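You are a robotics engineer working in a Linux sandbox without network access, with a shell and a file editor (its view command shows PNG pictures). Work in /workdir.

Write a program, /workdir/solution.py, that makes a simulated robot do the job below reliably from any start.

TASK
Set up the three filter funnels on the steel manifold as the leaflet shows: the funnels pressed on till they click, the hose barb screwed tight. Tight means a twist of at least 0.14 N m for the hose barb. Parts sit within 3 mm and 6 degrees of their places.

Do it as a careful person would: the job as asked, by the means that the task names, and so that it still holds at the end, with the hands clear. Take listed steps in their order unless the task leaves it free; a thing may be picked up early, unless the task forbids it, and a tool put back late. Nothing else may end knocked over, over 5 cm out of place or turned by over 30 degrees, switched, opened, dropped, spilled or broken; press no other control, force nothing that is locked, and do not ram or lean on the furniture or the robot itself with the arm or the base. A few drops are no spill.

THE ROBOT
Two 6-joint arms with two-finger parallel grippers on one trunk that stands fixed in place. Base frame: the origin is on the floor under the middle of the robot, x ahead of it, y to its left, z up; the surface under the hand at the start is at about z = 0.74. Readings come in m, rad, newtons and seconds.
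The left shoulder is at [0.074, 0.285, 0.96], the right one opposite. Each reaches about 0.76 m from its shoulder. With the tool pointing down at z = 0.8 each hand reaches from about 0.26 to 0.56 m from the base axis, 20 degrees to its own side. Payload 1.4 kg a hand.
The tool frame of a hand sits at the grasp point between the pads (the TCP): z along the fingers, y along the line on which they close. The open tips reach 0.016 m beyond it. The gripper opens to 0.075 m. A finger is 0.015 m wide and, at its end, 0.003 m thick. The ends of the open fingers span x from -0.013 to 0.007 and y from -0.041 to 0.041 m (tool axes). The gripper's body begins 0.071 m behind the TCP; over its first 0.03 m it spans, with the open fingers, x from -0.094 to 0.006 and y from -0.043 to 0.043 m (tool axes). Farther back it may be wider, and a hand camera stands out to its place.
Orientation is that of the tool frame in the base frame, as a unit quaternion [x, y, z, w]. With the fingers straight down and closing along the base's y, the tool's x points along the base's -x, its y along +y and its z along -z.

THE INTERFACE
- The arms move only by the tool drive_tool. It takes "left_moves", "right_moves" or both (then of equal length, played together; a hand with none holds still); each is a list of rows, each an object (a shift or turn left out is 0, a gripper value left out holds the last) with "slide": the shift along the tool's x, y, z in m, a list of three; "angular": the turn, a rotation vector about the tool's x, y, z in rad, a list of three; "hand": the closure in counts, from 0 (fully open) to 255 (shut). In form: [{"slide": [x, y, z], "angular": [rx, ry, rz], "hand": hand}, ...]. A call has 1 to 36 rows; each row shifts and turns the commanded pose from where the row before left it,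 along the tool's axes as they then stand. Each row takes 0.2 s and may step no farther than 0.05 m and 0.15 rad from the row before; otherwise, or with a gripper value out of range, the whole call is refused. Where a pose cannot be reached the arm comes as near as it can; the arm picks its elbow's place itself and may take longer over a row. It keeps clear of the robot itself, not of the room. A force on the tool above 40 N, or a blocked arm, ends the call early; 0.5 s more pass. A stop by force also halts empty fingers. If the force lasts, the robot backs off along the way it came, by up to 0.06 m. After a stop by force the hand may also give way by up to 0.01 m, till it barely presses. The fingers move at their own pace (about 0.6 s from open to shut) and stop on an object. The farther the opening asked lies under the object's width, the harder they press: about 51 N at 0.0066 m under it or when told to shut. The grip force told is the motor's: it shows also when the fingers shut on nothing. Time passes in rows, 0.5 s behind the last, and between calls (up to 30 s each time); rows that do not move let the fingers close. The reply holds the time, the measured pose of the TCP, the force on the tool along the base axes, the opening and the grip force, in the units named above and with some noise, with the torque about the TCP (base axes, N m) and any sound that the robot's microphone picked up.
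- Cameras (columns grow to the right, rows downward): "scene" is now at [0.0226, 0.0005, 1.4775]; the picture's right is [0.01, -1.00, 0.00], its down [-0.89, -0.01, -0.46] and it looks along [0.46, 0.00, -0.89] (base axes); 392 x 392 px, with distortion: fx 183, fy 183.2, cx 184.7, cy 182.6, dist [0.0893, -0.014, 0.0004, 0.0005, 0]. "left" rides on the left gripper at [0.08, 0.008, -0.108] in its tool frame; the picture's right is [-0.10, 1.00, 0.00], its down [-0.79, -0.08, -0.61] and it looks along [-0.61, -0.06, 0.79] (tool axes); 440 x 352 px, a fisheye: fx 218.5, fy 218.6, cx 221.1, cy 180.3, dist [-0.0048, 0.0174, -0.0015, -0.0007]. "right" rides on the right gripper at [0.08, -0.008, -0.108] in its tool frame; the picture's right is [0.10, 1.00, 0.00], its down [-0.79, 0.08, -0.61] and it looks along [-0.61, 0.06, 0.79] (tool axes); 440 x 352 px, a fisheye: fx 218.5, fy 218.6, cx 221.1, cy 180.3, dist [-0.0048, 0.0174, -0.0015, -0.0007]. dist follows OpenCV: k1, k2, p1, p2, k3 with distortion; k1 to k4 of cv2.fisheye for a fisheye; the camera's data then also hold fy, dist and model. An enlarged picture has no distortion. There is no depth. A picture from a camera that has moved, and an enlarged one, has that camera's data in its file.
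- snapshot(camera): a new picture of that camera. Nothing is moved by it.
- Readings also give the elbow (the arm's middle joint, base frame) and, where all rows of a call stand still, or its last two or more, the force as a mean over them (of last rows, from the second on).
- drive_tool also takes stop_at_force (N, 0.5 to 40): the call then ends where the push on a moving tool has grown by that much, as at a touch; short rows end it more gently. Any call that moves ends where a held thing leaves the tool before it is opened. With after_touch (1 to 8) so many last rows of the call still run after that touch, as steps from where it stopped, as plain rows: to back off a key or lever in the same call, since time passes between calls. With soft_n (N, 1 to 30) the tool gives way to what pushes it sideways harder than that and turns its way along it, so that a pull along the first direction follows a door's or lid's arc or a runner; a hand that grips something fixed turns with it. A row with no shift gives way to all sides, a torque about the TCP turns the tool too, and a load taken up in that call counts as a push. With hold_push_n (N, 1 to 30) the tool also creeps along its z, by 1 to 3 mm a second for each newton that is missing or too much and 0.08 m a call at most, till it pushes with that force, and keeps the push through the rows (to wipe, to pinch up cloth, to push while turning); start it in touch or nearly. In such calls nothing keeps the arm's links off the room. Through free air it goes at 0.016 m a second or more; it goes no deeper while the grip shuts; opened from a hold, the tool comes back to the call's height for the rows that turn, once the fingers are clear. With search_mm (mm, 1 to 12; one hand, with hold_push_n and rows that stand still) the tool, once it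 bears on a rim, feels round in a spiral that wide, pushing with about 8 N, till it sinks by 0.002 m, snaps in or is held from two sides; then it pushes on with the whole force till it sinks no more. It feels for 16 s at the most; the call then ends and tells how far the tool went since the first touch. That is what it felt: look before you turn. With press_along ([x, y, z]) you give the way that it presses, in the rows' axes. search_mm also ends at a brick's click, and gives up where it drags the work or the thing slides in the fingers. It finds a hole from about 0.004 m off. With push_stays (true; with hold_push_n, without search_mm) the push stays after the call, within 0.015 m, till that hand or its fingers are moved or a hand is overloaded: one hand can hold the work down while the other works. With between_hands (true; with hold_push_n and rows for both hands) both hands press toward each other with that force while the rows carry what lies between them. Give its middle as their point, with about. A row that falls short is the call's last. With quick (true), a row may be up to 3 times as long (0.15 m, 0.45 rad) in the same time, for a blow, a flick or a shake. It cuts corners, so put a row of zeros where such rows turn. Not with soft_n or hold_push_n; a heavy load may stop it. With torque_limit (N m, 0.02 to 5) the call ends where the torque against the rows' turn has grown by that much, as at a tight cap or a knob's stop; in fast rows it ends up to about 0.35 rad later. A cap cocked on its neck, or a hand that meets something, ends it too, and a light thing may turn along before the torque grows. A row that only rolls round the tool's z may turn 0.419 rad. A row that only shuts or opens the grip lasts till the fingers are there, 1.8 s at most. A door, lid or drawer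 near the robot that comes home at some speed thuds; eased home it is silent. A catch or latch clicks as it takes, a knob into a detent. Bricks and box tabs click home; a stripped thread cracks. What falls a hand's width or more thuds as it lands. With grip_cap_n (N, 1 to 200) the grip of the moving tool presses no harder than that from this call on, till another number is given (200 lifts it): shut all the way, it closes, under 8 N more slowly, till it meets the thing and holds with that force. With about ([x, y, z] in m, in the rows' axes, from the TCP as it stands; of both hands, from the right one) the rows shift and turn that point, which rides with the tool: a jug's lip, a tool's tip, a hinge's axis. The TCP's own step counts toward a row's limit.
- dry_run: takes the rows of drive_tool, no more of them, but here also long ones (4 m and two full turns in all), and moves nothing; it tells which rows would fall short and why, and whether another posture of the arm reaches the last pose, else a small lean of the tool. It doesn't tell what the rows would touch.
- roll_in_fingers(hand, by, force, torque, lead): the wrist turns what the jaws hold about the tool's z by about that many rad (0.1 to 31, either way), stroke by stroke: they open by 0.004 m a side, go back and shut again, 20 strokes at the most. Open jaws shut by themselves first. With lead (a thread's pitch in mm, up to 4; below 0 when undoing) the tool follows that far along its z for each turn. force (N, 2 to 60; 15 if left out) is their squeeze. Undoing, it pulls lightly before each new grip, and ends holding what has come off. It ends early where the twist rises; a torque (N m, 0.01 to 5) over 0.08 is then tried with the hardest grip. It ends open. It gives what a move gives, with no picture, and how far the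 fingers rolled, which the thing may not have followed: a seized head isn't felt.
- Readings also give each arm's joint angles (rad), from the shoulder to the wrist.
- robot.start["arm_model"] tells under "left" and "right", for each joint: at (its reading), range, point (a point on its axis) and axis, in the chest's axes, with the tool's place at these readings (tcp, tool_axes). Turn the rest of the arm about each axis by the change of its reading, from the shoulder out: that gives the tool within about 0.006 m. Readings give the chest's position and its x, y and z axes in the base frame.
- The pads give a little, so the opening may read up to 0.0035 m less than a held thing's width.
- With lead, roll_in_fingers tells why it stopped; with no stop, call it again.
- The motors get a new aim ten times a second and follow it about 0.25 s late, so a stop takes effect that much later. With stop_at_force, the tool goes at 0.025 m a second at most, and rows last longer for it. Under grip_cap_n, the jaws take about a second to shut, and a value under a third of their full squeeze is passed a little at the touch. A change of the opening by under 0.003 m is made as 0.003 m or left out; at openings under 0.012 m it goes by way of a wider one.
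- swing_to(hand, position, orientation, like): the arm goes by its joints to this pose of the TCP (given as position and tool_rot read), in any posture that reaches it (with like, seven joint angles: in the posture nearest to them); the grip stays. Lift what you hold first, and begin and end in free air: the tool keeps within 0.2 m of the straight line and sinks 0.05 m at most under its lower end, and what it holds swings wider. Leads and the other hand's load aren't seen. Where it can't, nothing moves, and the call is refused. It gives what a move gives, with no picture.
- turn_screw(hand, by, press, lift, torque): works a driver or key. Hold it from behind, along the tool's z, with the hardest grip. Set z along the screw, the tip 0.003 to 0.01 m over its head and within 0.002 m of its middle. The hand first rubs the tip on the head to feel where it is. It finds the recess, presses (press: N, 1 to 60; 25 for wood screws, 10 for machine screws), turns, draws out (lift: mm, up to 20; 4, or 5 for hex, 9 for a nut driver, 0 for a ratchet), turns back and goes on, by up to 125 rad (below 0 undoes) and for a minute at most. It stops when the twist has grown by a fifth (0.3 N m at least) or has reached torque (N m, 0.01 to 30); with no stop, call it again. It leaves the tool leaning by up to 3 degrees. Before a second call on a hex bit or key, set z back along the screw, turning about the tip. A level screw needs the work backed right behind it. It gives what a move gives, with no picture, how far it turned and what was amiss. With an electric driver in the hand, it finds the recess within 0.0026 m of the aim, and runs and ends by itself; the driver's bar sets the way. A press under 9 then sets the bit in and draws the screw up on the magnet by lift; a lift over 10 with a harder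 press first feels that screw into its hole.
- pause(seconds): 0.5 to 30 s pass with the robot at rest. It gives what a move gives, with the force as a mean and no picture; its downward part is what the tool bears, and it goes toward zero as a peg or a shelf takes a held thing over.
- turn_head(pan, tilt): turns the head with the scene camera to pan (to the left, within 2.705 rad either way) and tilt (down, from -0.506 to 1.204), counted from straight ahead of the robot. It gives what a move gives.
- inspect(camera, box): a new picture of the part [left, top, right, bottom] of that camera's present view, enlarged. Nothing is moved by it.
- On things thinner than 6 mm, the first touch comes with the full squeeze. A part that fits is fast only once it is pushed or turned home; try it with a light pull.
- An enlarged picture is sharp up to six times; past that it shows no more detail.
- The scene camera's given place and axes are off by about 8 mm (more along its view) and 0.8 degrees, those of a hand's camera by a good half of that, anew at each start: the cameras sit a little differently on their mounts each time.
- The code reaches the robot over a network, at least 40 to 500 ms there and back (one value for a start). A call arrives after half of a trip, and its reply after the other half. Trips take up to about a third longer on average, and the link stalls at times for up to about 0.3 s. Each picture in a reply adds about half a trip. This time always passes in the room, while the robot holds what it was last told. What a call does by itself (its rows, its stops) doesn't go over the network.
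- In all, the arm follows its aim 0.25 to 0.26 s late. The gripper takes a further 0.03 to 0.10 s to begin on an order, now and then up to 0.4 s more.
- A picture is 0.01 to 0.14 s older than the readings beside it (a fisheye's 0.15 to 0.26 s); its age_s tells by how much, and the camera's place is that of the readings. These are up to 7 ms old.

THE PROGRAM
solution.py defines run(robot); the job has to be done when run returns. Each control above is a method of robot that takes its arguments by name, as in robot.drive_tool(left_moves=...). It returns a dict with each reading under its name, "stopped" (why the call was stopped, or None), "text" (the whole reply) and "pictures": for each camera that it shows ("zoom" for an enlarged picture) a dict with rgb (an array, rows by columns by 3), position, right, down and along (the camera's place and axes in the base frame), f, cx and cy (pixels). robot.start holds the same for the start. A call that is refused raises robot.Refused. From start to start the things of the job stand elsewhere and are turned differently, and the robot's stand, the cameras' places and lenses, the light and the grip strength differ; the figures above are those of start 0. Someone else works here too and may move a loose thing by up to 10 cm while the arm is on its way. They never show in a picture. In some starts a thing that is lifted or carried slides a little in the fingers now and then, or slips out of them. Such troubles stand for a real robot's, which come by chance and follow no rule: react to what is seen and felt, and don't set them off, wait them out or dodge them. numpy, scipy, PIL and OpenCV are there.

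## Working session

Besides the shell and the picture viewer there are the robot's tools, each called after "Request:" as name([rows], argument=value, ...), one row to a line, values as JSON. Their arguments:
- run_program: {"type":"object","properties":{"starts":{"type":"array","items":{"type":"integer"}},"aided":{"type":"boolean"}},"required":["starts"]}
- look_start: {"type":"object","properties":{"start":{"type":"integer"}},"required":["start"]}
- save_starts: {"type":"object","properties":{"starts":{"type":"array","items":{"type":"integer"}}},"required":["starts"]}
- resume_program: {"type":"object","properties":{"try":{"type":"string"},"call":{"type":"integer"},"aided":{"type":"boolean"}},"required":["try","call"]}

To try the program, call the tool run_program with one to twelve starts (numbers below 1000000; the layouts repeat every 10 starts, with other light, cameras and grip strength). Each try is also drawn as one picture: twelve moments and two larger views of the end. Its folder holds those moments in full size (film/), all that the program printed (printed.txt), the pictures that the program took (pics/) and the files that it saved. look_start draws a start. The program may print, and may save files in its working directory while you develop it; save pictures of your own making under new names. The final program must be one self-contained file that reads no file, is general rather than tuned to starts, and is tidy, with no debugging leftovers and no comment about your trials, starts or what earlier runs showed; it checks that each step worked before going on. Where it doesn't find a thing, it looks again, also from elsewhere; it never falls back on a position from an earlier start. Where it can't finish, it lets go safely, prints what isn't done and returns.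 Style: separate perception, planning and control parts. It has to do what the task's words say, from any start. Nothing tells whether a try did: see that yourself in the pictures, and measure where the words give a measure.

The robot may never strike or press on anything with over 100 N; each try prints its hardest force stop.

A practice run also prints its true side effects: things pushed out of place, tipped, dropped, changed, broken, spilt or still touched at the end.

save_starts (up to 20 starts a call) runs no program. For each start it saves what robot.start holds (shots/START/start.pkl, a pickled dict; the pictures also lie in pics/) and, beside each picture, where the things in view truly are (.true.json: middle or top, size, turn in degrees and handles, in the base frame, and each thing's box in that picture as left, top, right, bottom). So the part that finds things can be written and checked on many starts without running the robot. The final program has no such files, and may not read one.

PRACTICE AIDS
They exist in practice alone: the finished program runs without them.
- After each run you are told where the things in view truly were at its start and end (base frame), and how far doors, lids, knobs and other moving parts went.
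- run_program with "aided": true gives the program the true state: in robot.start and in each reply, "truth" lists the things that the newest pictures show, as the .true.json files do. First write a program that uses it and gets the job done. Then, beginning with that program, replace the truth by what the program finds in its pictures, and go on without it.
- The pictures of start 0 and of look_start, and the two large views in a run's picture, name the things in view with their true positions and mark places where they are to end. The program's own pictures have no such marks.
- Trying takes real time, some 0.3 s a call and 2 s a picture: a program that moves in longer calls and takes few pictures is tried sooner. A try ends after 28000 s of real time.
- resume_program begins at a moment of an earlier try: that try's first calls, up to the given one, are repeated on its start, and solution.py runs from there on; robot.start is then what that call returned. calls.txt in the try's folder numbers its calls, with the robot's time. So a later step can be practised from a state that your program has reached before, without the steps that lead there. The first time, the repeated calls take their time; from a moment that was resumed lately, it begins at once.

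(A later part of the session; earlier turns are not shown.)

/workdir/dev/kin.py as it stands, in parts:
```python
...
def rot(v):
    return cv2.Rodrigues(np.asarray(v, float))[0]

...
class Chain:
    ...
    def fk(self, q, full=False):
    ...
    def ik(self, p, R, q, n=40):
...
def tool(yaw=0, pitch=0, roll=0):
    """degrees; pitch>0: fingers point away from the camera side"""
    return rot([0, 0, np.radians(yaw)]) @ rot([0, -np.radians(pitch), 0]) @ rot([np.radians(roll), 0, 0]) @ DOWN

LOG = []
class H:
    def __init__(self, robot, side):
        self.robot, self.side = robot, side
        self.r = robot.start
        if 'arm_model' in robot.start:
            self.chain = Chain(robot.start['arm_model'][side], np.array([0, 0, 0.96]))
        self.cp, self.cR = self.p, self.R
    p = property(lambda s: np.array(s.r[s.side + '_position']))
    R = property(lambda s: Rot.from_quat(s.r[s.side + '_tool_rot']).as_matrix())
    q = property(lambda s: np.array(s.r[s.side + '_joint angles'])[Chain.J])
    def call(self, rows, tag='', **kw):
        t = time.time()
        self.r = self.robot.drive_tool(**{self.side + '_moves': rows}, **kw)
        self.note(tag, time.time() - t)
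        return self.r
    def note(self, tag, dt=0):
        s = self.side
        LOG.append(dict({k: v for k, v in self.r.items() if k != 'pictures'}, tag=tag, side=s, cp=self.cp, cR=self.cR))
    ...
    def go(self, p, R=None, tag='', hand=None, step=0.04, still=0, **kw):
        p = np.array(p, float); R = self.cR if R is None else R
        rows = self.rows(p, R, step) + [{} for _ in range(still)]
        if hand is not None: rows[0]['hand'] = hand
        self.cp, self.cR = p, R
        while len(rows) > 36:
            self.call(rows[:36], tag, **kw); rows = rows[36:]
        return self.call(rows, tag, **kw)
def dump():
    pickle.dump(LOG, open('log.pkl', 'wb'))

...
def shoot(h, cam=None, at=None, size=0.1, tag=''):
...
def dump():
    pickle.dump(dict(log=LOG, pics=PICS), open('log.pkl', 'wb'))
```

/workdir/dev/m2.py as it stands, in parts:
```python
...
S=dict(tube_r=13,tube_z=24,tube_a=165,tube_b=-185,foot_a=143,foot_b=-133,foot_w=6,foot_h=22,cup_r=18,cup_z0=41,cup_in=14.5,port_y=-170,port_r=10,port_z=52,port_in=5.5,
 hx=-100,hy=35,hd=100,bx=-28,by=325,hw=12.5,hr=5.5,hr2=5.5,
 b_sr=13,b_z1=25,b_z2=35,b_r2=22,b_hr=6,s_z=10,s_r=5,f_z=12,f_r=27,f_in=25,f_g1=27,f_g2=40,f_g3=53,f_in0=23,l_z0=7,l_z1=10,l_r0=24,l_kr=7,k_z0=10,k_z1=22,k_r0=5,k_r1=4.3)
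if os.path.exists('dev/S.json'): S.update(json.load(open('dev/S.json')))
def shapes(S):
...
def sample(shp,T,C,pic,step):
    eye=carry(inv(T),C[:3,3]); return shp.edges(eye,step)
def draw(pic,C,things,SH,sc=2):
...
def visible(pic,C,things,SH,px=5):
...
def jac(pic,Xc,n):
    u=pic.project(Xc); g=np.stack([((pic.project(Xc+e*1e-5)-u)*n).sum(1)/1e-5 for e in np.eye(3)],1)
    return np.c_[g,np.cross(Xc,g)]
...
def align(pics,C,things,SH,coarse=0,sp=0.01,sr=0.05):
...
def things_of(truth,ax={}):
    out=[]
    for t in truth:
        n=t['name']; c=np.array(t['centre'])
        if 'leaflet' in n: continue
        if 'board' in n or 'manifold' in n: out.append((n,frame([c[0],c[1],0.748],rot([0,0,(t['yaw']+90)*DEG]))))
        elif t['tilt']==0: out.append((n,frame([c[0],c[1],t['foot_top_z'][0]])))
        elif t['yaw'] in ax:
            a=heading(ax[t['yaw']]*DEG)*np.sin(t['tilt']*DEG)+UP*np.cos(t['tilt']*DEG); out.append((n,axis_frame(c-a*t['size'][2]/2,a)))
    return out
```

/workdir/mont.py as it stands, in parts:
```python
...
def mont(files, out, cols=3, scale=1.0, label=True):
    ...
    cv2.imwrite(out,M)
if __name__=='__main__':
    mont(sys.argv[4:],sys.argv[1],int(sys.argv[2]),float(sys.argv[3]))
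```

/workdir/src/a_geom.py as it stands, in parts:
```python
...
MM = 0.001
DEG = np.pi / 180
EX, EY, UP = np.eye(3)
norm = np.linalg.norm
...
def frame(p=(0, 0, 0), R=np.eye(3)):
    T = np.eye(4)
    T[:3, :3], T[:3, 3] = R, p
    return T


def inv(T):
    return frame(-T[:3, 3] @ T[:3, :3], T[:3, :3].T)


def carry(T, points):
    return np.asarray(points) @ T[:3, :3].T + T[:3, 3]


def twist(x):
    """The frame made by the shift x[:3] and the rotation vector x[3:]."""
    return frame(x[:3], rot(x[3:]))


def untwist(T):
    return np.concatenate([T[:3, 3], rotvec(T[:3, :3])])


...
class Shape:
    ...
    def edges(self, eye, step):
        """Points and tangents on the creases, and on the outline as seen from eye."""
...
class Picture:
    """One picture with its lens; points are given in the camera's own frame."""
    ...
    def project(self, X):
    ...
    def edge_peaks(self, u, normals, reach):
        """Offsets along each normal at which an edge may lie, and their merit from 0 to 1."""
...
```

View /workdir/tmp/a.png

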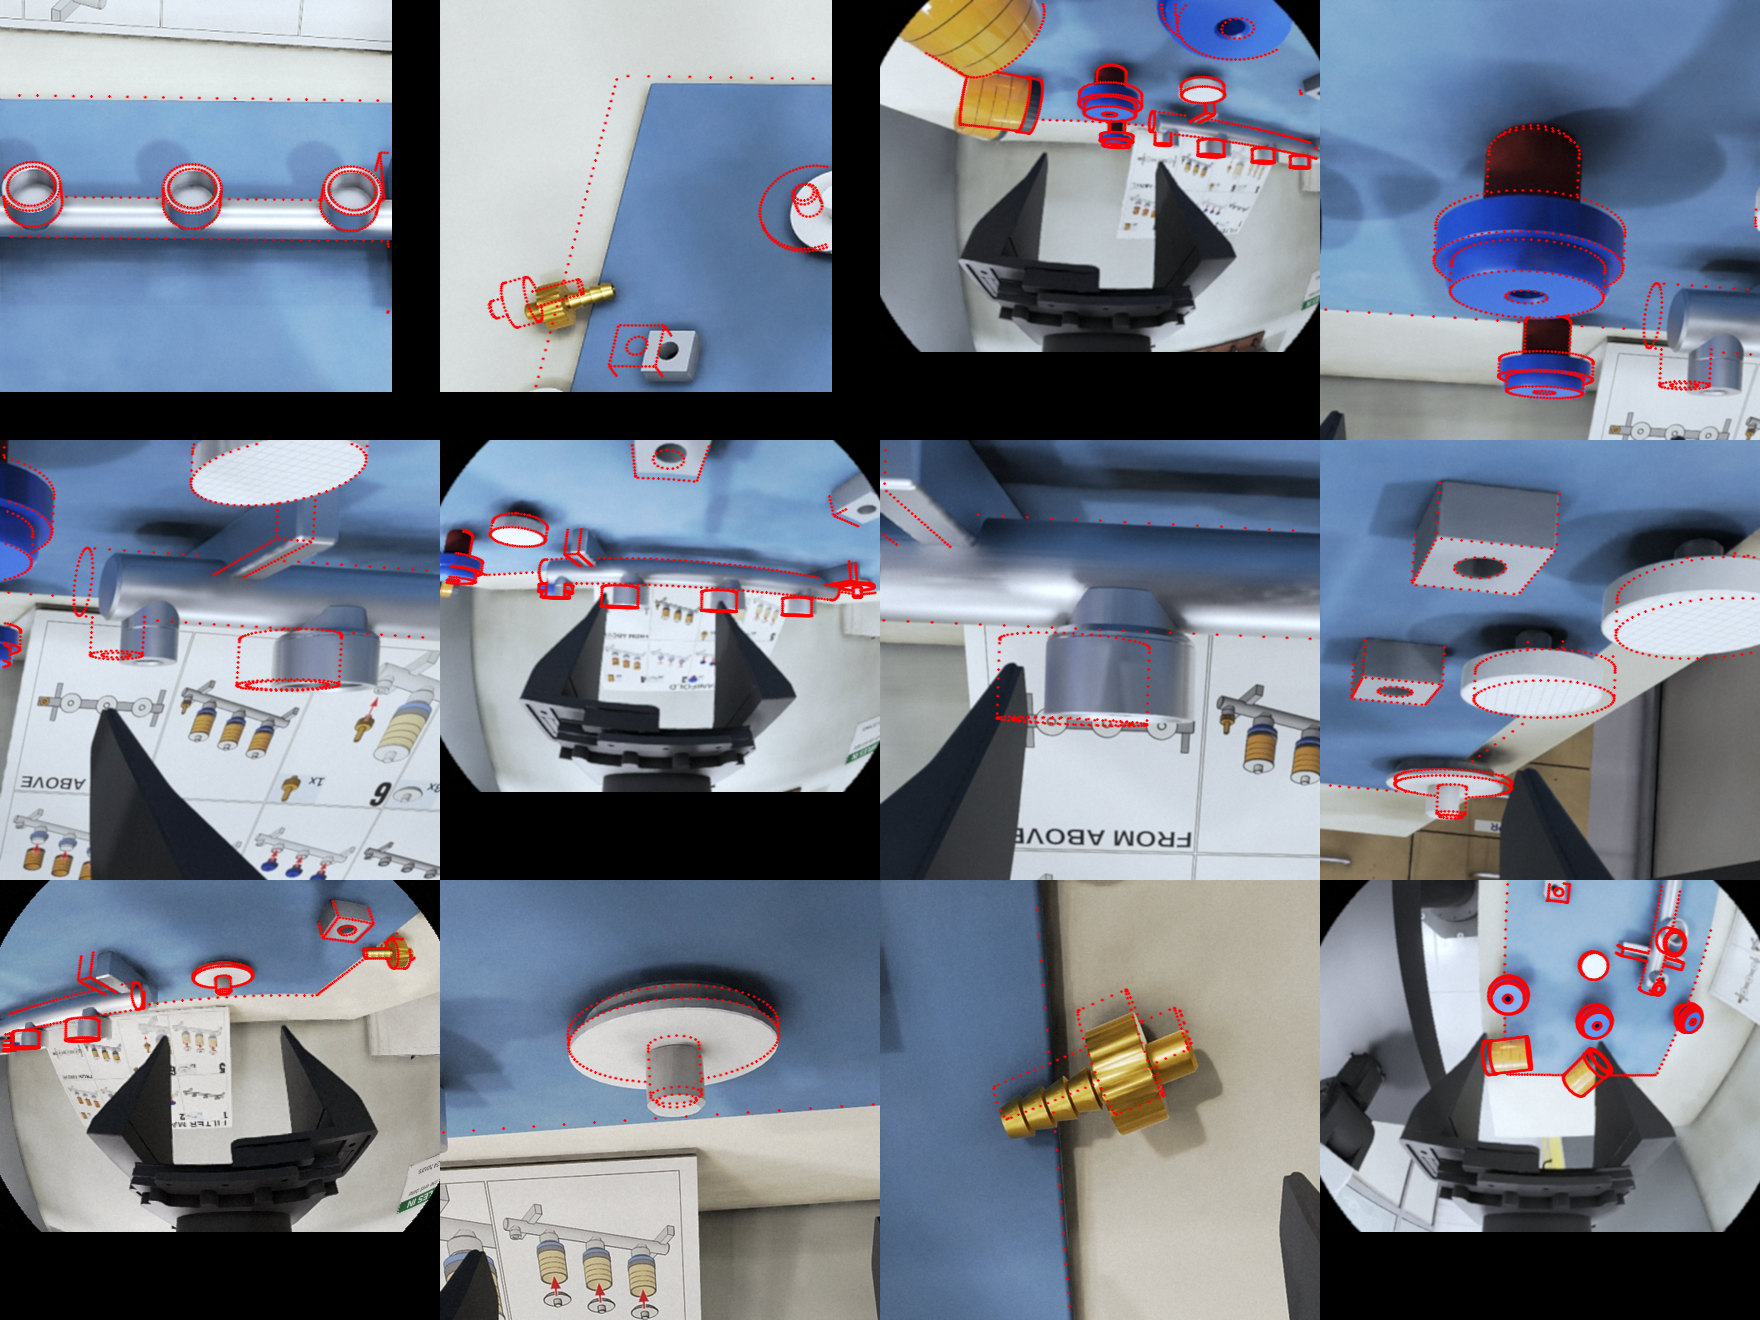

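```bash
cd /workdir; sed -i "s/out.append((n,frame(\[c\[0\],c\[1\],0.748\]/out.append((n,frame([c[0],c[1]+0.01*('manif' in n),0.748]/" dev/m2.py; cat > dev/e3.py <<'E'
def run(robot):
    R, L = H(robot, 'right'), H(robot, 'left')
    LOG.append(dict(robot.start))
    H.note = lambda *a: None
    rng=np.random.default_rng(1)
    L.go([0.25,0.5,0.95],tool(30,0)); R.go([0.25,-0.55,0.95],tool(-30,0))
    bx=[t for t in robot.start['truth'] if 'board' in t['name']][0]['centre']
    for x in (-0.1,0.08):
        for y in (-0.36,-0.18,0,0.18,0.36): shoot(R,'scene',[x+bx[0],y+bx[1],0.75],0.26,'scene')
    for h,sg in ((R,-1),(L,1)):
        n=0
        while n<22:
            p=np.array([rng.uniform(-0.12,0.12)+bx[0],sg*rng.uniform(-0.05,0.35),rng.uniform(0.85,0.92)])
            az=np.degrees(np.arctan2(p[1]-0.3*sg,p[0]-0.06))
            Rt=tool(az+rng.uniform(-70,70),rng.uniform(-30,40),rng.uniform(-20,20))
            q,e=h.chain.ik(p,Rt,h.q)
            if e>1e-4 or q[2]<0.6 or np.any(q<h.chain.lim[:,0]+.1) or np.any(q>h.chain.lim[:,1]-.1): continue
            n+=1
            h.go(p,Rt); 
            if np.linalg.norm(h.p-p)>0.012: print('off',h.p-p); h.cp,h.cR=h.p,h.R
            for k in range(4 if n%7==0 else 1):
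                if k:
                    p,Rt=h.cp,h.cR
                    h.go(p+[[0,0.02,0],[0,-0.02,0],[-0.01,0,0.02]][k-1],Rt@rot([0,0,[.2,-.2,0][k-1]])); h.go(p,Rt)
                shoot(h,tag='w%d'%k); shoot(h,None,h.p+h.R@[0,0,0.08],0.22,'z')
        h.go([0.25,0.52*sg,0.95],tool(30*sg,0))
    dump()
E
cat dev/kin.py dev/e3.py > solution.py
```

```text
(no output)
```

Request:
run_program(starts=[4,3,9], aided=true)

```text
start 4: the program ran to its end; ended at 168 s after 218 calls; force stops 0; side effects: none; picture: runs/006_start4/film.png
truly, at the start (base frame, m): filter base middle [0.579, -0.238, 0.769], turned -3.0 degrees; filter support middle [0.287, 0.09, 0.757], turned -77.0 degrees; funnel lid middle [0.492, 0.225, 0.76], turned -90.0 degrees; filter base middle [0.399, -0.263, 0.769], turned -90.0 degrees; filter support middle [0.271, 0.024, 0.757], turned 82.0 degrees; funnel lid middle [0.348, 0.372, 0.758], turned -2.0 degrees; filter base middle [0.27, -0.228, 0.769], turned -110.0 degrees; filter support middle [0.386, -0.181, 0.757], turned -101.0 degrees; funnel lid middle [0.267, 0.282, 0.76], turned 30.0 degrees; filter funnel middle [0.503, -0.441, 0.768], turned -153.0 degrees; filter funnel middle [0.409, -0.369, 0.776], turned -121.0 degrees; filter funnel middle [0.268, -0.334, 0.775], turned -80.0 degrees; hose barb middle [0.432, 0.37, 0.753], turned 19.0 degrees; steel manifold middle [0.477, -0.02, 0.778], turned -90.0 degrees; blue work board middle [0.427, -0.02, 0.75], turned -90.0 degrees
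truly, at the end (base frame, m): filter base middle [0.579, -0.238, 0.769], turned -3.0 degrees; filter support middle [0.287, 0.09, 0.757], turned -77.0 degrees; funnel lid middle [0.492, 0.225, 0.76], turned -90.0 degrees; filter base middle [0.399, -0.263, 0.769], turned -90.0 degrees; filter support middle [0.271, 0.024, 0.757], turned 82.0 degrees; funnel lid middle [0.348, 0.372, 0.758], turned -2.0 degrees; filter base middle [0.27, -0.228, 0.769], turned -110.0 degrees; filter support middle [0.386, -0.181, 0.757], turned -101.0 degrees; funnel lid middle [0.267, 0.282, 0.76], turned 30.0 degrees; filter funnel middle [0.503, -0.441, 0.768], turned -153.0 degrees; filter funnel middle [0.409, -0.369, 0.776], turned -121.0 degrees; filter funnel middle [0.268, -0.334, 0.775], turned -80.0 degrees; hose barb middle [0.432, 0.37, 0.753], turned 19.0 degrees

start 3: the program ran to its end; ended at 193 s after 218 calls; force stops 0; side effects: none; picture: runs/006_start3/film.png
truly, at the start (base frame, m): filter base middle [0.525, -0.216, 0.769], turned 91.0 degrees; filter support middle [0.3, -0.101, 0.757], turned -142.0 degrees; funnel lid middle [0.492, 0.275, 0.76], turned -90.0 degrees; filter base middle [0.419, -0.225, 0.769], turned 16.0 degrees; filter support middle [0.376, -0.046, 0.757], turned -4.0 degrees; funnel lid middle [0.399, 0.275, 0.76], turned -90.0 degrees; filter base middle [0.326, -0.232, 0.769], turned 175.0 degrees; filter support middle [0.342, 0.21, 0.757], turned 179.0 degrees; funnel lid middle [0.295, 0.301, 0.76], turned -166.0 degrees; filter funnel middle [0.542, -0.394, 0.767], turned -168.0 degrees; filter funnel middle [0.466, -0.343, 0.776], turned 6.0 degrees; filter funnel middle [0.314, -0.317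, 0.776], turned -175.0 degrees; hose barb middle [0.504, 0.366, 0.761], turned 134.0 degrees; blue work board middle [0.427, 0.03, 0.75], turned -90.0 degrees; steel manifold middle [0.477, 0.03, 0.778], turned -90.0 degrees
truly, at the end (base frame, m): filter base middle [0.525, -0.216, 0.769], turned 91.0 degrees; filter support middle [0.3, -0.101, 0.757], turned -142.0 degrees; funnel lid middle [0.492, 0.275, 0.76], turned -90.0 degrees; filter base middle [0.398, -0.166, 0.769], turned 17.0 degrees; filter support middle [0.376, -0.046, 0.757], turned -4.0 degrees; funnel lid middle [0.399, 0.275, 0.76], turned -90.0 degrees; filter base middle [0.326, -0.232, 0.769], turned 175.0 degrees; filter support middle [0.342, 0.21, 0.757], turned 179.0 degrees; funnel lid middle [0.295, 0.301, 0.76], turned -166.0 degrees; filter funnel middle [0.542, -0.394, 0.767], turned -168.0 degrees; filter funnel middle [0.466, -0.343, 0.776], turned 16.0 degrees; filter funnel middle [0.314, -0.317, 0.776], turned 174.0 degrees; hose barb middle [0.502, 0.364, 0.761], turned -144.0 degrees

start 9: the program ran to its end; ended at 158 s after 218 calls; force stops 0; side effects: none; picture: runs/006_start9/film.png
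truly, at the start (base frame, m): filter base middle [0.582, -0.227, 0.769], turned 179.0 degrees; filter support middle [0.319, 0.309, 0.757], turned -144.0 degrees; funnel lid middle [0.558, 0.176, 0.76], turned 47.0 degrees; filter base middle [0.399, -0.313, 0.769], turned -90.0 degrees; filter support middle [0.296, -0.054, 0.758], turned -108.0 degrees; funnel lid middle [0.377, 0.069, 0.76], turned -94.0 degrees; filter base middle [0.306, -0.313, 0.769], turned -90.0 degrees; filter support middle [0.284, -0.426, 0.757], turned 60.0 degrees; funnel lid middle [0.366, 0.185, 0.76], turned 35.0 degrees; filter funnel middle [0.448, -0.394, 0.776], turned 95.0 degrees; filter funnel middle [0.434, -0.497, 0.768], turned 159.0 degrees; filter funnel middle [0.309, -0.226, 0.776], turned -69.0 degrees; hose barb middle [0.378, 0.292, 0.761], turned -80.0 degrees; blue work board middle [0.427, -0.07, 0.75], turned -90.0 degrees; steel manifold middle [0.477, -0.07, 0.778], turned -90.0 degrees
truly, at the end (base frame, m): filter base middle [0.582, -0.227, 0.769], turned 179.0 degrees; filter support middle [0.319, 0.309, 0.757], turned -144.0 degrees; funnel lid middle [0.558, 0.176, 0.76], turned 47.0 degrees; filter base middle [0.399, -0.313, 0.769], turned -90.0 degrees; filter support middle [0.296, -0.054, 0.758], turned -108.0 degrees; funnel lid middle [0.377, 0.069, 0.76], turned -94.0 degrees; filter base middle [0.306, -0.313, 0.769], turned -90.0 degrees; filter support middle [0.284, -0.426, 0.757], turned 60.0 degrees; funnel lid middle [0.366, 0.185, 0.76], turned 35.0 degrees; filter funnel middle [0.448, -0.394, 0.776], turned 95.0 degrees; filter funnel middle [0.434, -0.497, 0.768], turned 159.0 degrees; filter funnel middle [0.309, -0.226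, 0.776], turned -69.0 degrees; hose barb middle [0.378, 0.292, 0.761], turned -80.0 degrees
```

```bash
cd /workdir; cat > dev/m4.py <<'E'
exec(open('dev/m2.py').read())
import time
SH=shapes(S); G=[]
for run,ax in (('006_start4',{-121:-121,-80:10,19:-71}),('006_start9',{}),('006_start3',{}),('005_start4',{-121:-121,-80:10,19:-71})):
    D=pickle.load(open(f'runs/{run}/log.pkl','rb')); P=D['pics']; tr=D['log'][0]['truth']
    if run[-1]=='3': tr=[t for t in tr if t['centre'][0]!=0.419]
    th=things_of(tr,ax)
    groups=[[7,0,1,2,3,4,5,6,8,9]]+([[i,i+1] for i in range(10,len(P),2)] if run[2]=='6' else [[10,11,12,13,14,15],[16,17,18],[19,20],[21,22,23],[24,25]])
    for g in groups:
        pics=[Picture(P[i]) for i in g]
        if P[g[0]]['cam']=='scene':
            p0=Picture(D['log'][0]['pictures']['scene']); C,s,H=align([p0],p0.told,th,SH,6,sr=0.015)
        else:
            try: C,s,H=align(pics[:1],pics[0].told,th,SH,30)
            except Exception as e: print('fail',e); continue
        C,s,H=align(pics,C,th,SH)
        G.append(dict(run=run,g=g,C=C,s=s,th=th,cam=P[g[0]]['cam'],P=[P[i] for i in g],start={k:v for k,v in D['log'][0].items() if k!='pictures'}))
    print(run,np.round([x['s'] for x in G if x['run']==run],1))
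pickle.dump(G,open('tmp/G.pkl','wb'))
E
time python3 dev/m4.py
cat > dev/m5.py <<'E'
exec(open('dev/m2.py').read())
G=pickle.load(open('tmp/G.pkl','rb'))
keys=list(S); idx={}; n=len(keys)
def block(k,m):
    global n
    if k not in idx: idx[k]=np.arange(n,n+m); n+=m
    return idx[k]
TH={g['run']:list(g['th']) for g in G}; F={}
for i,g in enumerate(G):
    block(('c',i),6); block(('f',g['run'][-1],g['cam']),3); F[(g['run'][-1],g['cam'])]=np.zeros(3)
    for k in range(len(g['th'])): block(('t',g['run'],k),6)
sd=np.zeros(n); sd[:len(keys)]=2
for k,v in idx.items():
    if k[0]=='c': sd[v]=[.01]*3+[.05]*3
    if k[0]=='f': sd[v]=[float(sys.argv[1]),1e-6,1e-6]
    if k[0]=='t':
        nm=TH[k[1]][k[2]][0]
        sd[v]=[.002]*3+[.03]*3 if nm in('filter funnel','hose barb') else [.0003,.0003,.00002,1e-4,1e-4,1e-4]
tot=np.zeros(n)
for reach,s in ((10,5),(8,4),(6,3),(5,2),(4,1.3),(3,1),(3,.7),(3,.7)):
    SH=shapes(S); SHp=[shapes({**S,k:S[k]+1e-3}) for k in keys]
    dep={nm:[j for j in range(len(keys)) if (lambda a,b:a.shape!=b.shape or np.abs(a-b).max()>0)(SH[nm].edges(np.ones(3),.00213)[0],SHp[j][nm].edges(np.ones(3),.00213)[0])] for nm in SH}
    H=np.diag(sd**-2.); b=-H@tot; ws=[]
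    for i,g in enumerate(G):
        th=TH[g['run']]; C=g['C']; fk=(g['run'][-1],g['cam']); gw=[]
        for p in g['P']:
            pic=Picture(p); pic.f=pic.f*(1+F[fk][0]); sp=max(0.7,s*min(1,pic.f[0]/600))
            for v in visible(pic,C,th,SH):
                nm,T=th[v['k']]; o,w=pic.edge_peaks(v['u'],v['n'],reach); w=w*np.exp(-.5*(o/sp)**2); j=w.argmax(1); r=np.arange(len(j)); w,o=w[r,j],o[r,j]
                J=jac(pic,v['Xc'],v['n']); gr=J[:,:3]@(inv(C)@T)[:3,:3]; Js=np.zeros((len(J),len(dep[nm])))
                for c,j in enumerate(dep[nm]):
                    X2=sample(SHp[j][nm],T,C,pic,v['step'])[0]
                    if len(X2)==len(v['ok']): Js[:,c]=((X2[v['ok']]-v['X'])*gr).sum(1)/1e-3
                A=np.c_[-J,gr,np.cross(v['X'],gr),Js,((v['u']-pic.centre)*v['n']).sum(1),v['n']*pic.f[0]]
                I=np.r_[idx['c',i],idx['t',g['run'],v['k']],dep[nm],idx[('f',)+fk]].astype(int)
                H[np.ix_(I,I)]+=A.T@(A*w[:,None])*0.2/sp**2; b[I]+=A.T@(w*o)*0.2/sp**2; gw.append(w)
        g['s']=(np.concatenate(gw)>.15).mean(); ws.append(g['s'])
    x=np.linalg.solve(H,b)*1.2; tot+=x
    for j,k in enumerate(keys): S[k]+=x[j]
    for k,v in idx.items():
        if k[0]=='c': G[k[1]]['C']=G[k[1]]['C']@twist(x[v]); G[k[1]]['H']=H[np.ix_(v,v)]
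        if k[0]=='f': F[k[1:]]+=x[v]
        if k[0]=='t': nm,T=TH[k[1]][k[2]]; TH[k[1]][k[2]]=(nm,T@twist(x[v]))
    print(reach,np.mean(ws),flush=True)
print({k:round(float(v),2) for k,v in S.items()}); print({k:round(v[0],4) for k,v in F.items()})
for g in G: g['th']=TH[g['run']]; g['F']=F[(g['run'][-1],g['cam'])]
json.dump(S,open('dev/S.json','w')); pickle.dump(G,open('tmp/G2.pkl','wb'))
ims=[]; SH=shapes(S)
for g in G:
    for i,p in zip(g['g'],g['P']):
        if g['run'][2]=='5' and i in (7,9,0,11,15,17,18,20,14,22,25,6):
            pic=Picture(p); pic.f=pic.f*(1+g['F'][0]); ims.append(draw(pic,g['C'],g['th'],SH,1))
mont(ims,'tmp/a.png',4)
E
time python3 dev/m5.py 0.01
```

```text
006_start4 [0.5 0.4 0.5 0.4 0.4 0.4 0.3 0.5 0.5 0.5 0.5 0.4 0.3 0.4 0.4 0.4 0.5 0.4
 0.5 0.5 0.5 0.4 0.3 0.3 0.5 0.4 0.4 0.6 0.6 0.6 0.5 0.4 0.4 0.5 0.5 0.3
 0.4 0.8 0.4 0.4 0.4 0.4 0.4 0.4 0.5 0.3 0.4 0.5 0.4 0.4 0.4 0.4 0.5 0.5
 0.4 0.4 0.5 0.3 0.4 0.3 0.4 0.4 0.7]
006_start9 [0.4 0.3 0.4 0.3 0.3 0.4 0.3 0.3 0.5 0.4 0.4 0.4 0.2 0.3 0.5 0.3 0.4 0.3
 0.4 0.3 0.4 0.3 0.3 0.3 0.4 0.4 0.3 0.4 0.5 0.6 0.5 0.3 0.3 0.4 0.6 0.3
 0.3 0.5 0.4 0.4 0.4 0.4 0.4 0.4 0.5 0.4 0.4 0.4 0.3 0.4 0.4 0.4 0.4 0.4
 0.3 0.3 0.4 0.3 0.4 0.4 0.4 0.4 0.5]
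006_start3 [0.5 0.4 0.4 0.4 0.5 0.3 0.3 0.5 0.5 0.5 0.5 0.4 0.4 0.4 0.5 0.4 0.3 0.5
 0.4 0.4 0.5 0.4 0.4 0.3 0.5 0.6 0.4 0.5 0.6 0.5 0.6 0.4 0.5 0.5 0.7 0.4
 0.4 0.8 0.4 0.4 0.4 0.4 0.5 0.4 0.4 0.4 0.4 0.5 0.5 0.5 0.5 0.4 0.5 0.5
 0.5 0.4 0.6 0.4 0.5 0.4 0.5 0.5 0.7]
005_start4 [0.4 0.3 0.3 0.3 0.4 0.4]
10 0.7273329942097028
8 0.7122266723270125
6 0.6757859511937355
5 0.6096762508601712
4 0.5841521617201301
3 0.5830615462293278
3 0.582034662577487
3 0.5837136664386547
{'tube_r': 12.99, 'tube_z': 25.87, 'tube_a': 161.77, 'tube_b': -186.38, 'foot_a': 144.73, 'foot_b': -137.23, 'foot_w': 6.45, 'foot_h': 21.77, 'cup_r': 17.85, 'cup_z0': 41.72, 'cup_in': 14.78, 'port_y': -169.65, 'port_r': 10.82, 'port_z': 53.78, 'port_in': 5.32, 'hx': -101.54, 'hy': 36.6, 'hd': 99.9, 'bx': -30.02, 'by': 325.41, 'hw': 12.66, 'hr': 9.35, 'hr2': 5.39, 'b_sr': 13.42, 'b_z1': 26.82, 'b_z2': 34.59, 'b_r2': 22.67, 'b_hr': 5.35, 's_z': 11.67, 's_r': 4.9, 'f_z': 12.09, 'f_r': 26.11, 'f_in': 26.18, 'f_g1': 27.0, 'f_g2': 40.0, 'f_g3': 53.0, 'f_in0': 27.48, 'l_z0': 8.54, 'l_z1': 9.88, 'l_r0': 23.94, 'l_kr': 7.96, 'k_z0': 10.12, 'k_z1': 21.9, 'k_r0': 4.93, 'k_r1': 2.76}
{('4', 'scene'): np.float64(0.0015), ('4', 'right'): np.float64(0.0013), ('4', 'left'): np.float64(0.0014), ('9', 'scene'): np.float64(0.0043), ('9', 'right'): np.float64(-0.0005), ('9', 'left'): np.float64(-0.0017), ('3', 'scene'): np.float64(-0.0025), ('3', 'right'): np.float64(0.0006), ('3', 'left'): np.float64(0.0014)}
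real	1m41.185s
user	1m35.405s
sys	0m5.931s

real	2m15.310s
user	2m15.997s
sys	0m0.292s
```

View /workdir/tmp/a.png

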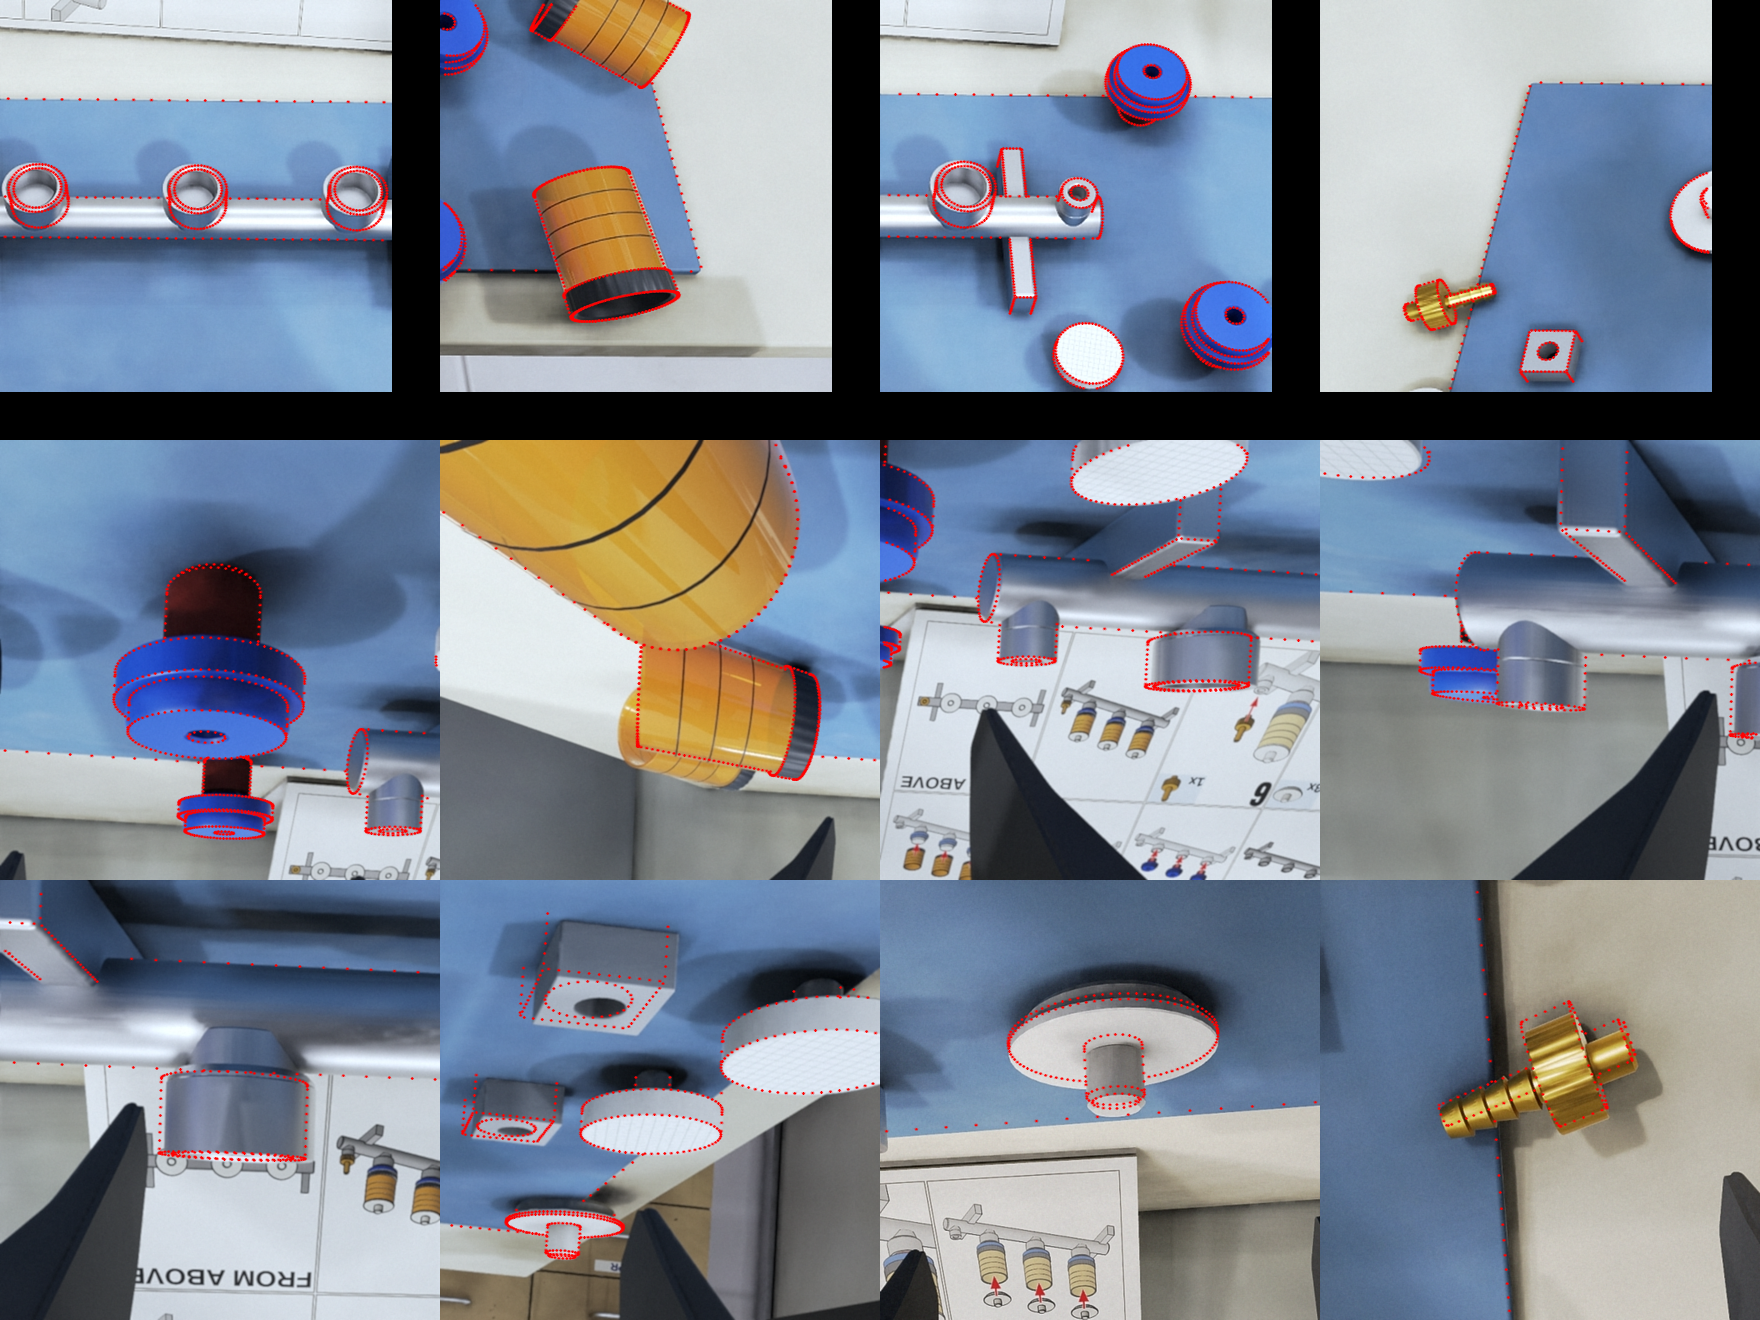

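```bash
cd /workdir; cat > dev/m6.py <<'E'
exec(open('dev/m2.py').read())
G=pickle.load(open('tmp/G2.pkl','rb'))
def crop(g,o,ex,ey,half=30,s=5,lab=(0,0),pi=None):
    a=(np.arange(2*half*s)/s-half)*MM
    W=o+a[None,:,None]*ex+a[:,None,None]*ey
    pics=[Picture(p) for p in g['P']]
    pic=pics[pi] if pi is not None else min(pics,key=lambda p:norm(p.project(carry(inv(g['C']),o))-p.size/2)); pic.f=pic.f*(1+g['F'][0])
    im=np.ascontiguousarray(cv2.remap(pic.rgb,pic.project(carry(inv(g['C']),W)).astype(np.float32),None,cv2.INTER_CUBIC)[:,:,::-1])
    ov=im.copy()
    for k in range(-half,half,5):
        c=(k+half)*s; cv2.line(ov,(c,0),(c,999),(0,0,255)); cv2.line(ov,(0,c),(999,c),(0,0,255))
    im=cv2.addWeighted(im,.75,ov,.25,0)
    for k in range(-half+10,half,10):
        c=(k+half)*s; cv2.putText(im,str(lab[0]-k),(c-10,10),0,.35,(0,0,255)); cv2.putText(im,str(lab[1]-k),(0,c+4),0,.35,(0,0,255))
    return im
if __name__=='__main__':
  ims=[]
  for g in [g for g in G if g['cam']=='scene'][:3:2]:
    T=dict(g['th']); b=T['blue work board'][:3,3]; m=T['steel manifold'][:3,3]; print(b,m)
    ims+=[crop(g,b+np.array([x,y,13])*MM,-EY,-EX,lab=(y,x)) for x,y in ((-100,30),(-30,325))]
    ims+=[crop(g,m+np.array([0,y,z])*MM,-EY,-EX,lab=(y,0)) for y,z in ((150,22),(0,60),(-160,22))]
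  mont(ims,'tmp/a.png',5)
E
python3 dev/m6.py
```

```text
[ 0.42701039 -0.02026653  0.74797574] [ 0.47711557 -0.00782987  0.74800172]
[0.42703071 0.02965083 0.74797244] [0.47713435 0.04186797 0.74799376]
```

View /workdir/tmp/a.png

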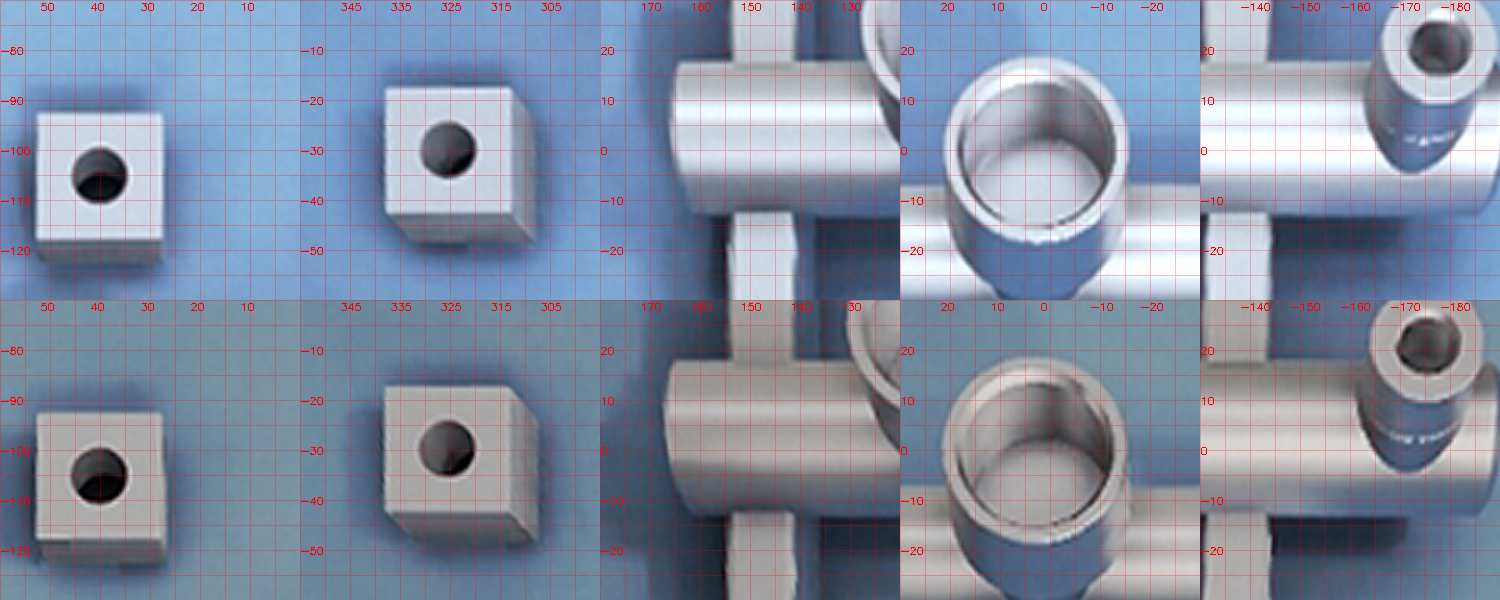

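```bash
cd /workdir; sed -i "s/c\[1\]+0.01\*(/c[1]+0.014*(/" dev/m2.py; python3 - <<'E'
import json
S=json.load(open('dev/S.json'))
S.update(hx=-105,hy=40,hd=100,hr=5.7,hr2=5.7,bx=-30,by=325,tube_a=161,tube_b=-189,foot_a=145,foot_b=-139,foot_w=6.5,port_y=-172,port_r=11,port_in=6,cup_r=18.3,cup_in=15.3,k_r1=4.2,f_in=23,f_in0=24.5,l_z0=7,l_z1=9,l_r0=25)
json.dump(S,open('dev/S.json','w'))
E
export OMP_NUM_THREADS=1; python3 dev/m4.py >/dev/null; python3 dev/m5.py 0.01
```

```text
10 0.792009859779701
8 0.775705971320072
6 0.7445053827825845
5 0.6868285947220554
4 0.6623601837775146
3 0.6592950803491918
3 0.6567111635666744
3 0.6558377631047998
{'tube_r': 12.99, 'tube_z': 25.91, 'tube_a': 159.26, 'tube_b': -189.14, 'foot_a': 145.18, 'foot_b': -140.03, 'foot_w': 6.47, 'foot_h': 21.62, 'cup_r': 18.43, 'cup_z0': 42.32, 'cup_in': 14.38, 'port_y': -172.15, 'port_r': 10.94, 'port_z': 53.95, 'port_in': 5.37, 'hx': -105.15, 'hy': 40.18, 'hd': 100.15, 'bx': -30.08, 'by': 325.41, 'hw': 12.59, 'hr': 5.35, 'hr2': 5.39, 'b_sr': 13.45, 'b_z1': 26.8, 'b_z2': 34.55, 'b_r2': 22.68, 'b_hr': 5.35, 's_z': 11.64, 's_r': 5.15, 'f_z': 12.11, 'f_r': 26.09, 'f_in': 26.14, 'f_g1': 27.0, 'f_g2': 40.0, 'f_g3': 53.0, 'f_in0': 27.29, 'l_z0': 8.78, 'l_z1': 10.04, 'l_r0': 25.01, 'l_kr': 7.95, 'k_z0': 10.15, 'k_z1': 21.88, 'k_r0': 4.94, 'k_r1': 2.75}
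{('4', 'scene'): np.float64(0.0002), ('4', 'right'): np.float64(0.0005), ('4', 'left'): np.float64(0.0006), ('9', 'scene'): np.float64(0.0023), ('9', 'right'): np.float64(-0.0005), ('9', 'left'): np.float64(-0.0006), ('3', 'scene'): np.float64(-0.0047), ('3', 'right'): np.float64(-0.0011), ('3', 'left'): np.float64(0.001)}
```

```bash
cd /workdir; cat > dev/m7.py <<'E'
exec(open('dev/kin.py').read())
exec(open('dev/m2.py').read())
np.set_printoptions(suppress=True,precision=2,linewidth=200)
G=pickle.load(open('tmp/G2.pkl','rb'))
out=[]
for run in ('006_start4','006_start9','006_start3'):
  g=[g for g in G if g['run']==run and g['cam']=='scene'][0]
  print('scene',untwist(inv(Picture(g['P'][0]).told)@g['C'])/np.repeat([MM,DEG],3))
  for side in ('right','left'):
    gs=[g for g in G if g['run']==run and g['cam']==side]
    ch=Chain(gs[0]['start']['arm_model'][side],np.array([0,0,.96]))
    rows=[]
    for g in gs:
        r=g['P'][0]['r']; T=frame(r[side+'_position'],Rotation.from_quat(r[side+'_tool_rot']).as_matrix())
        rows.append(dict(q=np.array(r[side+'_joint angles'])[Chain.J],T=T,told=Picture(g['P'][0]).told,told2=Picture(g['P'][1]).told,C=g['C'],H=g['H'],s=g['s'],tag=g['P'][0]['tag']))
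    out.append((run,side,gs[0]['start']['arm_model'][side],rows))
    if run[-1]=='4' and side=='right':
      for x in rows:
        M=inv(x['T'])@x['told']; Tt=x['C']@inv(M)
        print(x['tag'],'%.2f'%x['s'],x['q'],'fk',(ch.fk(x['q'])[0]-x['T'][:3,3])/MM,'tcp err',(Tt[:3,3]-x['T'][:3,3])/MM,'tool',untwist(inv(x['T'])@Tt)/np.repeat([MM,DEG],3))
pickle.dump(out,open('tmp/arm.pkl','wb'))
E
python3 dev/m7.py
```

```text
scene [ 3.72 -1.55 -1.2   0.16  0.5  -0.29]
w0 0.57 [ 0.08  0.58  1.58  1.02  1.71 -0.93] fk [0.12 0.1  0.16] tcp err [-2.19 -1.86 -0.24] tool [ 2.68  0.9   0.57  2.05 -2.62  2.57]
w0 0.75 [0.44 0.77 1.11 1.08 1.93 1.15] fk [-0.2  -0.23 -0.46] tcp err [-0.92  3.63  1.54] tool [ 2.31  2.1  -2.58 -2.06 -1.96  2.54]
w0 0.72 [0.53 0.45 1.63 0.88 1.29 0.39] fk [ 0.36 -0.46 -0.18] tcp err [-3.09  3.52 -0.46] tool [ 2.57  3.64  1.54 -0.53 -3.64  1.13]
w0 0.67 [ 0.42 -0.05  2.3   0.56  1.64  0.94] fk [-0.44 -0.38 -0.41] tcp err [-3.3   4.69  2.57] tool [ 4.45  3.08 -3.2  -2.52 -2.79  1.67]
w0 0.66 [ 0.51  0.93  0.74  1.37  1.39 -0.07] fk [-0.03 -0.25  0.01] tcp err [-1.96  2.06 -1.21] tool [ 0.64  2.56  1.61  0.61 -3.58  1.68]
w0 0.47 [ 0.16  0.56  1.55  1.39  1.56 -0.59] fk [0.15 0.16 0.18] tcp err [-2.54  0.6  -4.35] tool [ 0.09  1.2   4.93  2.05 -3.92  1.79]
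w0 0.80 [ 0.73  0.42  1.6   0.77  1.15 -0.88] fk [-0.48  0.2   0.19] tcp err [-2.8   3.09  1.17] tool [-3.53  2.4   0.71  2.02 -1.61  0.78]
w1 0.81 [ 0.74  0.44  1.59  0.77  1.15 -0.88] fk [0.34 0.08 0.16] tcp err [-3.84  4.68  0.94] tool [-4.9   3.22  1.79  1.94 -1.66  0.57]
w2 0.81 [ 0.73  0.42  1.62  0.75  1.14 -0.9 ] fk [ 0.31 -0.02  0.7 ] tcp err [-2.16  2.98  1.24] tool [-3.43  1.72  0.6   2.12 -1.68  0.62]
w3 0.72 [ 0.74  0.43  1.59  0.77  1.14 -0.89] fk [0.55 0.02 0.01] tcp err [-4.01  4.52  1.48] tool [-5.07  3.36  1.28  1.89 -1.73  0.46]
w0 0.68 [ 0.84  0.47  1.61  0.55  1.46 -0.47] fk [0.14 0.28 0.71] tcp err [-3.45  3.63  2.14] tool [-3.57  3.96 -1.09  1.34 -2.71  1.33]
w0 0.55 [ 0.56  0.46  1.65  1.23  1.84 -0.85] fk [-0.15 -0.24 -0.05] tcp err [-2.96  4.18 -2.24] tool [-4.25  3.53  0.83  2.3  -2.63  2.64]
w0 0.70 [0.34 0.63 1.37 0.75 1.7  1.06] fk [-0.44 -0.14 -0.58] tcp err [-0.99  2.63  4.14] tool [ 1.25  2.44 -4.19 -2.05 -2.14  1.85]
w0 0.57 [0.09 0.66 1.27 1.02 1.99 0.73] fk [-0.4   0.45 -0.25] tcp err [-2.12  2.15 -0.54] tool [ 2.95  0.32 -0.79 -2.14 -3.42  3.3 ]
w0 0.67 [ 0.36  0.06  2.18  0.64  1.48 -0.5 ] fk [-0.27 -0.27 -0.14] tcp err [-2.05  0.48  1.75] tool [ 0.42  1.78 -2.04  1.64 -3.19  1.76]
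w0 0.79 [0.63 0.95 0.82 1.09 1.66 0.19] fk [-0.27  0.24  0.01] tcp err [-2.51  2.99 -0.04] tool [ 0.99  3.76 -0.36 -0.35 -3.4   1.88]
w0 0.64 [0.04 0.67 1.27 1.22 1.67 0.33] fk [-0.48  0.54 -0.07] tcp err [-1.84  0.26 -1.08] tool [ 1.86 -0.17  1.06 -1.1  -3.81  2.17]
w1 0.76 [0.04 0.65 1.27 1.23 1.67 0.34] fk [ 0.04 -0.48  0.18] tcp err [-2.05  1.4  -0.85] tool [ 2.38  0.82  0.73 -1.27 -3.76  2.09]
w2 0.75 [0.04 0.66 1.27 1.22 1.67 0.33] fk [ 0.   -0.08  0.47] tcp err [-1.9  -1.17 -0.76] tool [ 1.5  -1.59  0.88 -1.04 -3.71  2.22]
w3 0.76 [0.04 0.65 1.26 1.23 1.67 0.33] fk [ 0.4  -0.59  0.29] tcp err [-2.12 -0.78 -0.63] tool [ 1.82 -1.3   0.7  -1.1  -3.71  2.25]
w0 0.65 [0.69 0.76 1.24 1.25 1.47 0.37] fk [-0.13 -0.01  0.22] tcp err [-3.23  5.25 -4.05] tool [ 0.83  5.77  4.52 -0.6  -4.03  1.62]
w0 0.50 [ 0.23  0.39  1.81  0.73  1.72 -0.53] fk [-0.29  0.41 -0.23] tcp err [-2.56  0.26  1.81] tool [ 1.47  1.41 -2.4   1.   -3.24  2.33]
w0 0.59 [ 0.58  0.75  1.3   1.36  1.39 -0.84] fk [0.16 0.5  0.12] tcp err [-1.41  2.33 -4.56] tool [-2.3   0.25  4.78  2.67 -2.48  1.63]
w0 0.79 [0.03 0.66 1.36 1.07 1.26 0.32] fk [-0.42  0.19  0.15] tcp err [-2.47  0.91  0.12] tool [ 2.63  0.2   0.06 -0.86 -3.57  0.52]
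w0 0.62 [-0.1   0.11  1.99  0.83  1.75  0.38] fk [-0.26  0.12  0.19] tcp err [-1.46 -1.3   2.07] tool [ 0.12 -2.01 -2.02 -1.95 -2.96  2.14]
w0 0.58 [0.5  0.15 2.31 0.04 1.78 0.09] fk [-0.45 -0.42 -0.69] tcp err [-3.55  2.08  4.93] tool [-1.07  2.44 -5.84 -0.03 -3.53  2.31]
w0 0.75 [ 0.43  0.96  0.7   1.06  1.36 -0.27] fk [-0.26 -0.3   0.39] tcp err [0.94 5.01 9.46] tool [-7.78  3.73 -6.4   1.31 -4.26  0.87]
w1 0.81 [ 0.43  0.97  0.7   1.06  1.35 -0.27] fk [-0.5  -0.02 -0.85] tcp err [-3.07  2.93  1.52] tool [-0.34  4.35 -1.13  0.76 -2.86  1.22]
w2 0.76 [ 0.42  0.96  0.7   1.06  1.35 -0.28] fk [-0.24  0.17 -0.3 ] tcp err [-2.5   0.83  1.34] tool [ 0.57  2.43 -1.58  0.97 -2.91  1.15]
w3 0.71 [ 0.43  0.95  0.72  1.05  1.35 -0.27] fk [-0.09  0.1  -0.41] tcp err [-2.94  2.17  1.99] tool [-0.21  3.75 -1.79  0.69 -3.11  1.21]
w0 0.62 [0.13 0.58 1.61 1.03 1.58 0.12] fk [ 0.21 -0.15  0.14] tcp err [-1.72  1.23 -1.9 ] tool [ 1.56  1.28  1.99 -0.47 -4.08  1.57]
scene [-5.18 -0.1   1.79  0.5   0.35  0.24]
scene [-3.55  2.16 -1.07  0.73 -0.17 -0.24]
```

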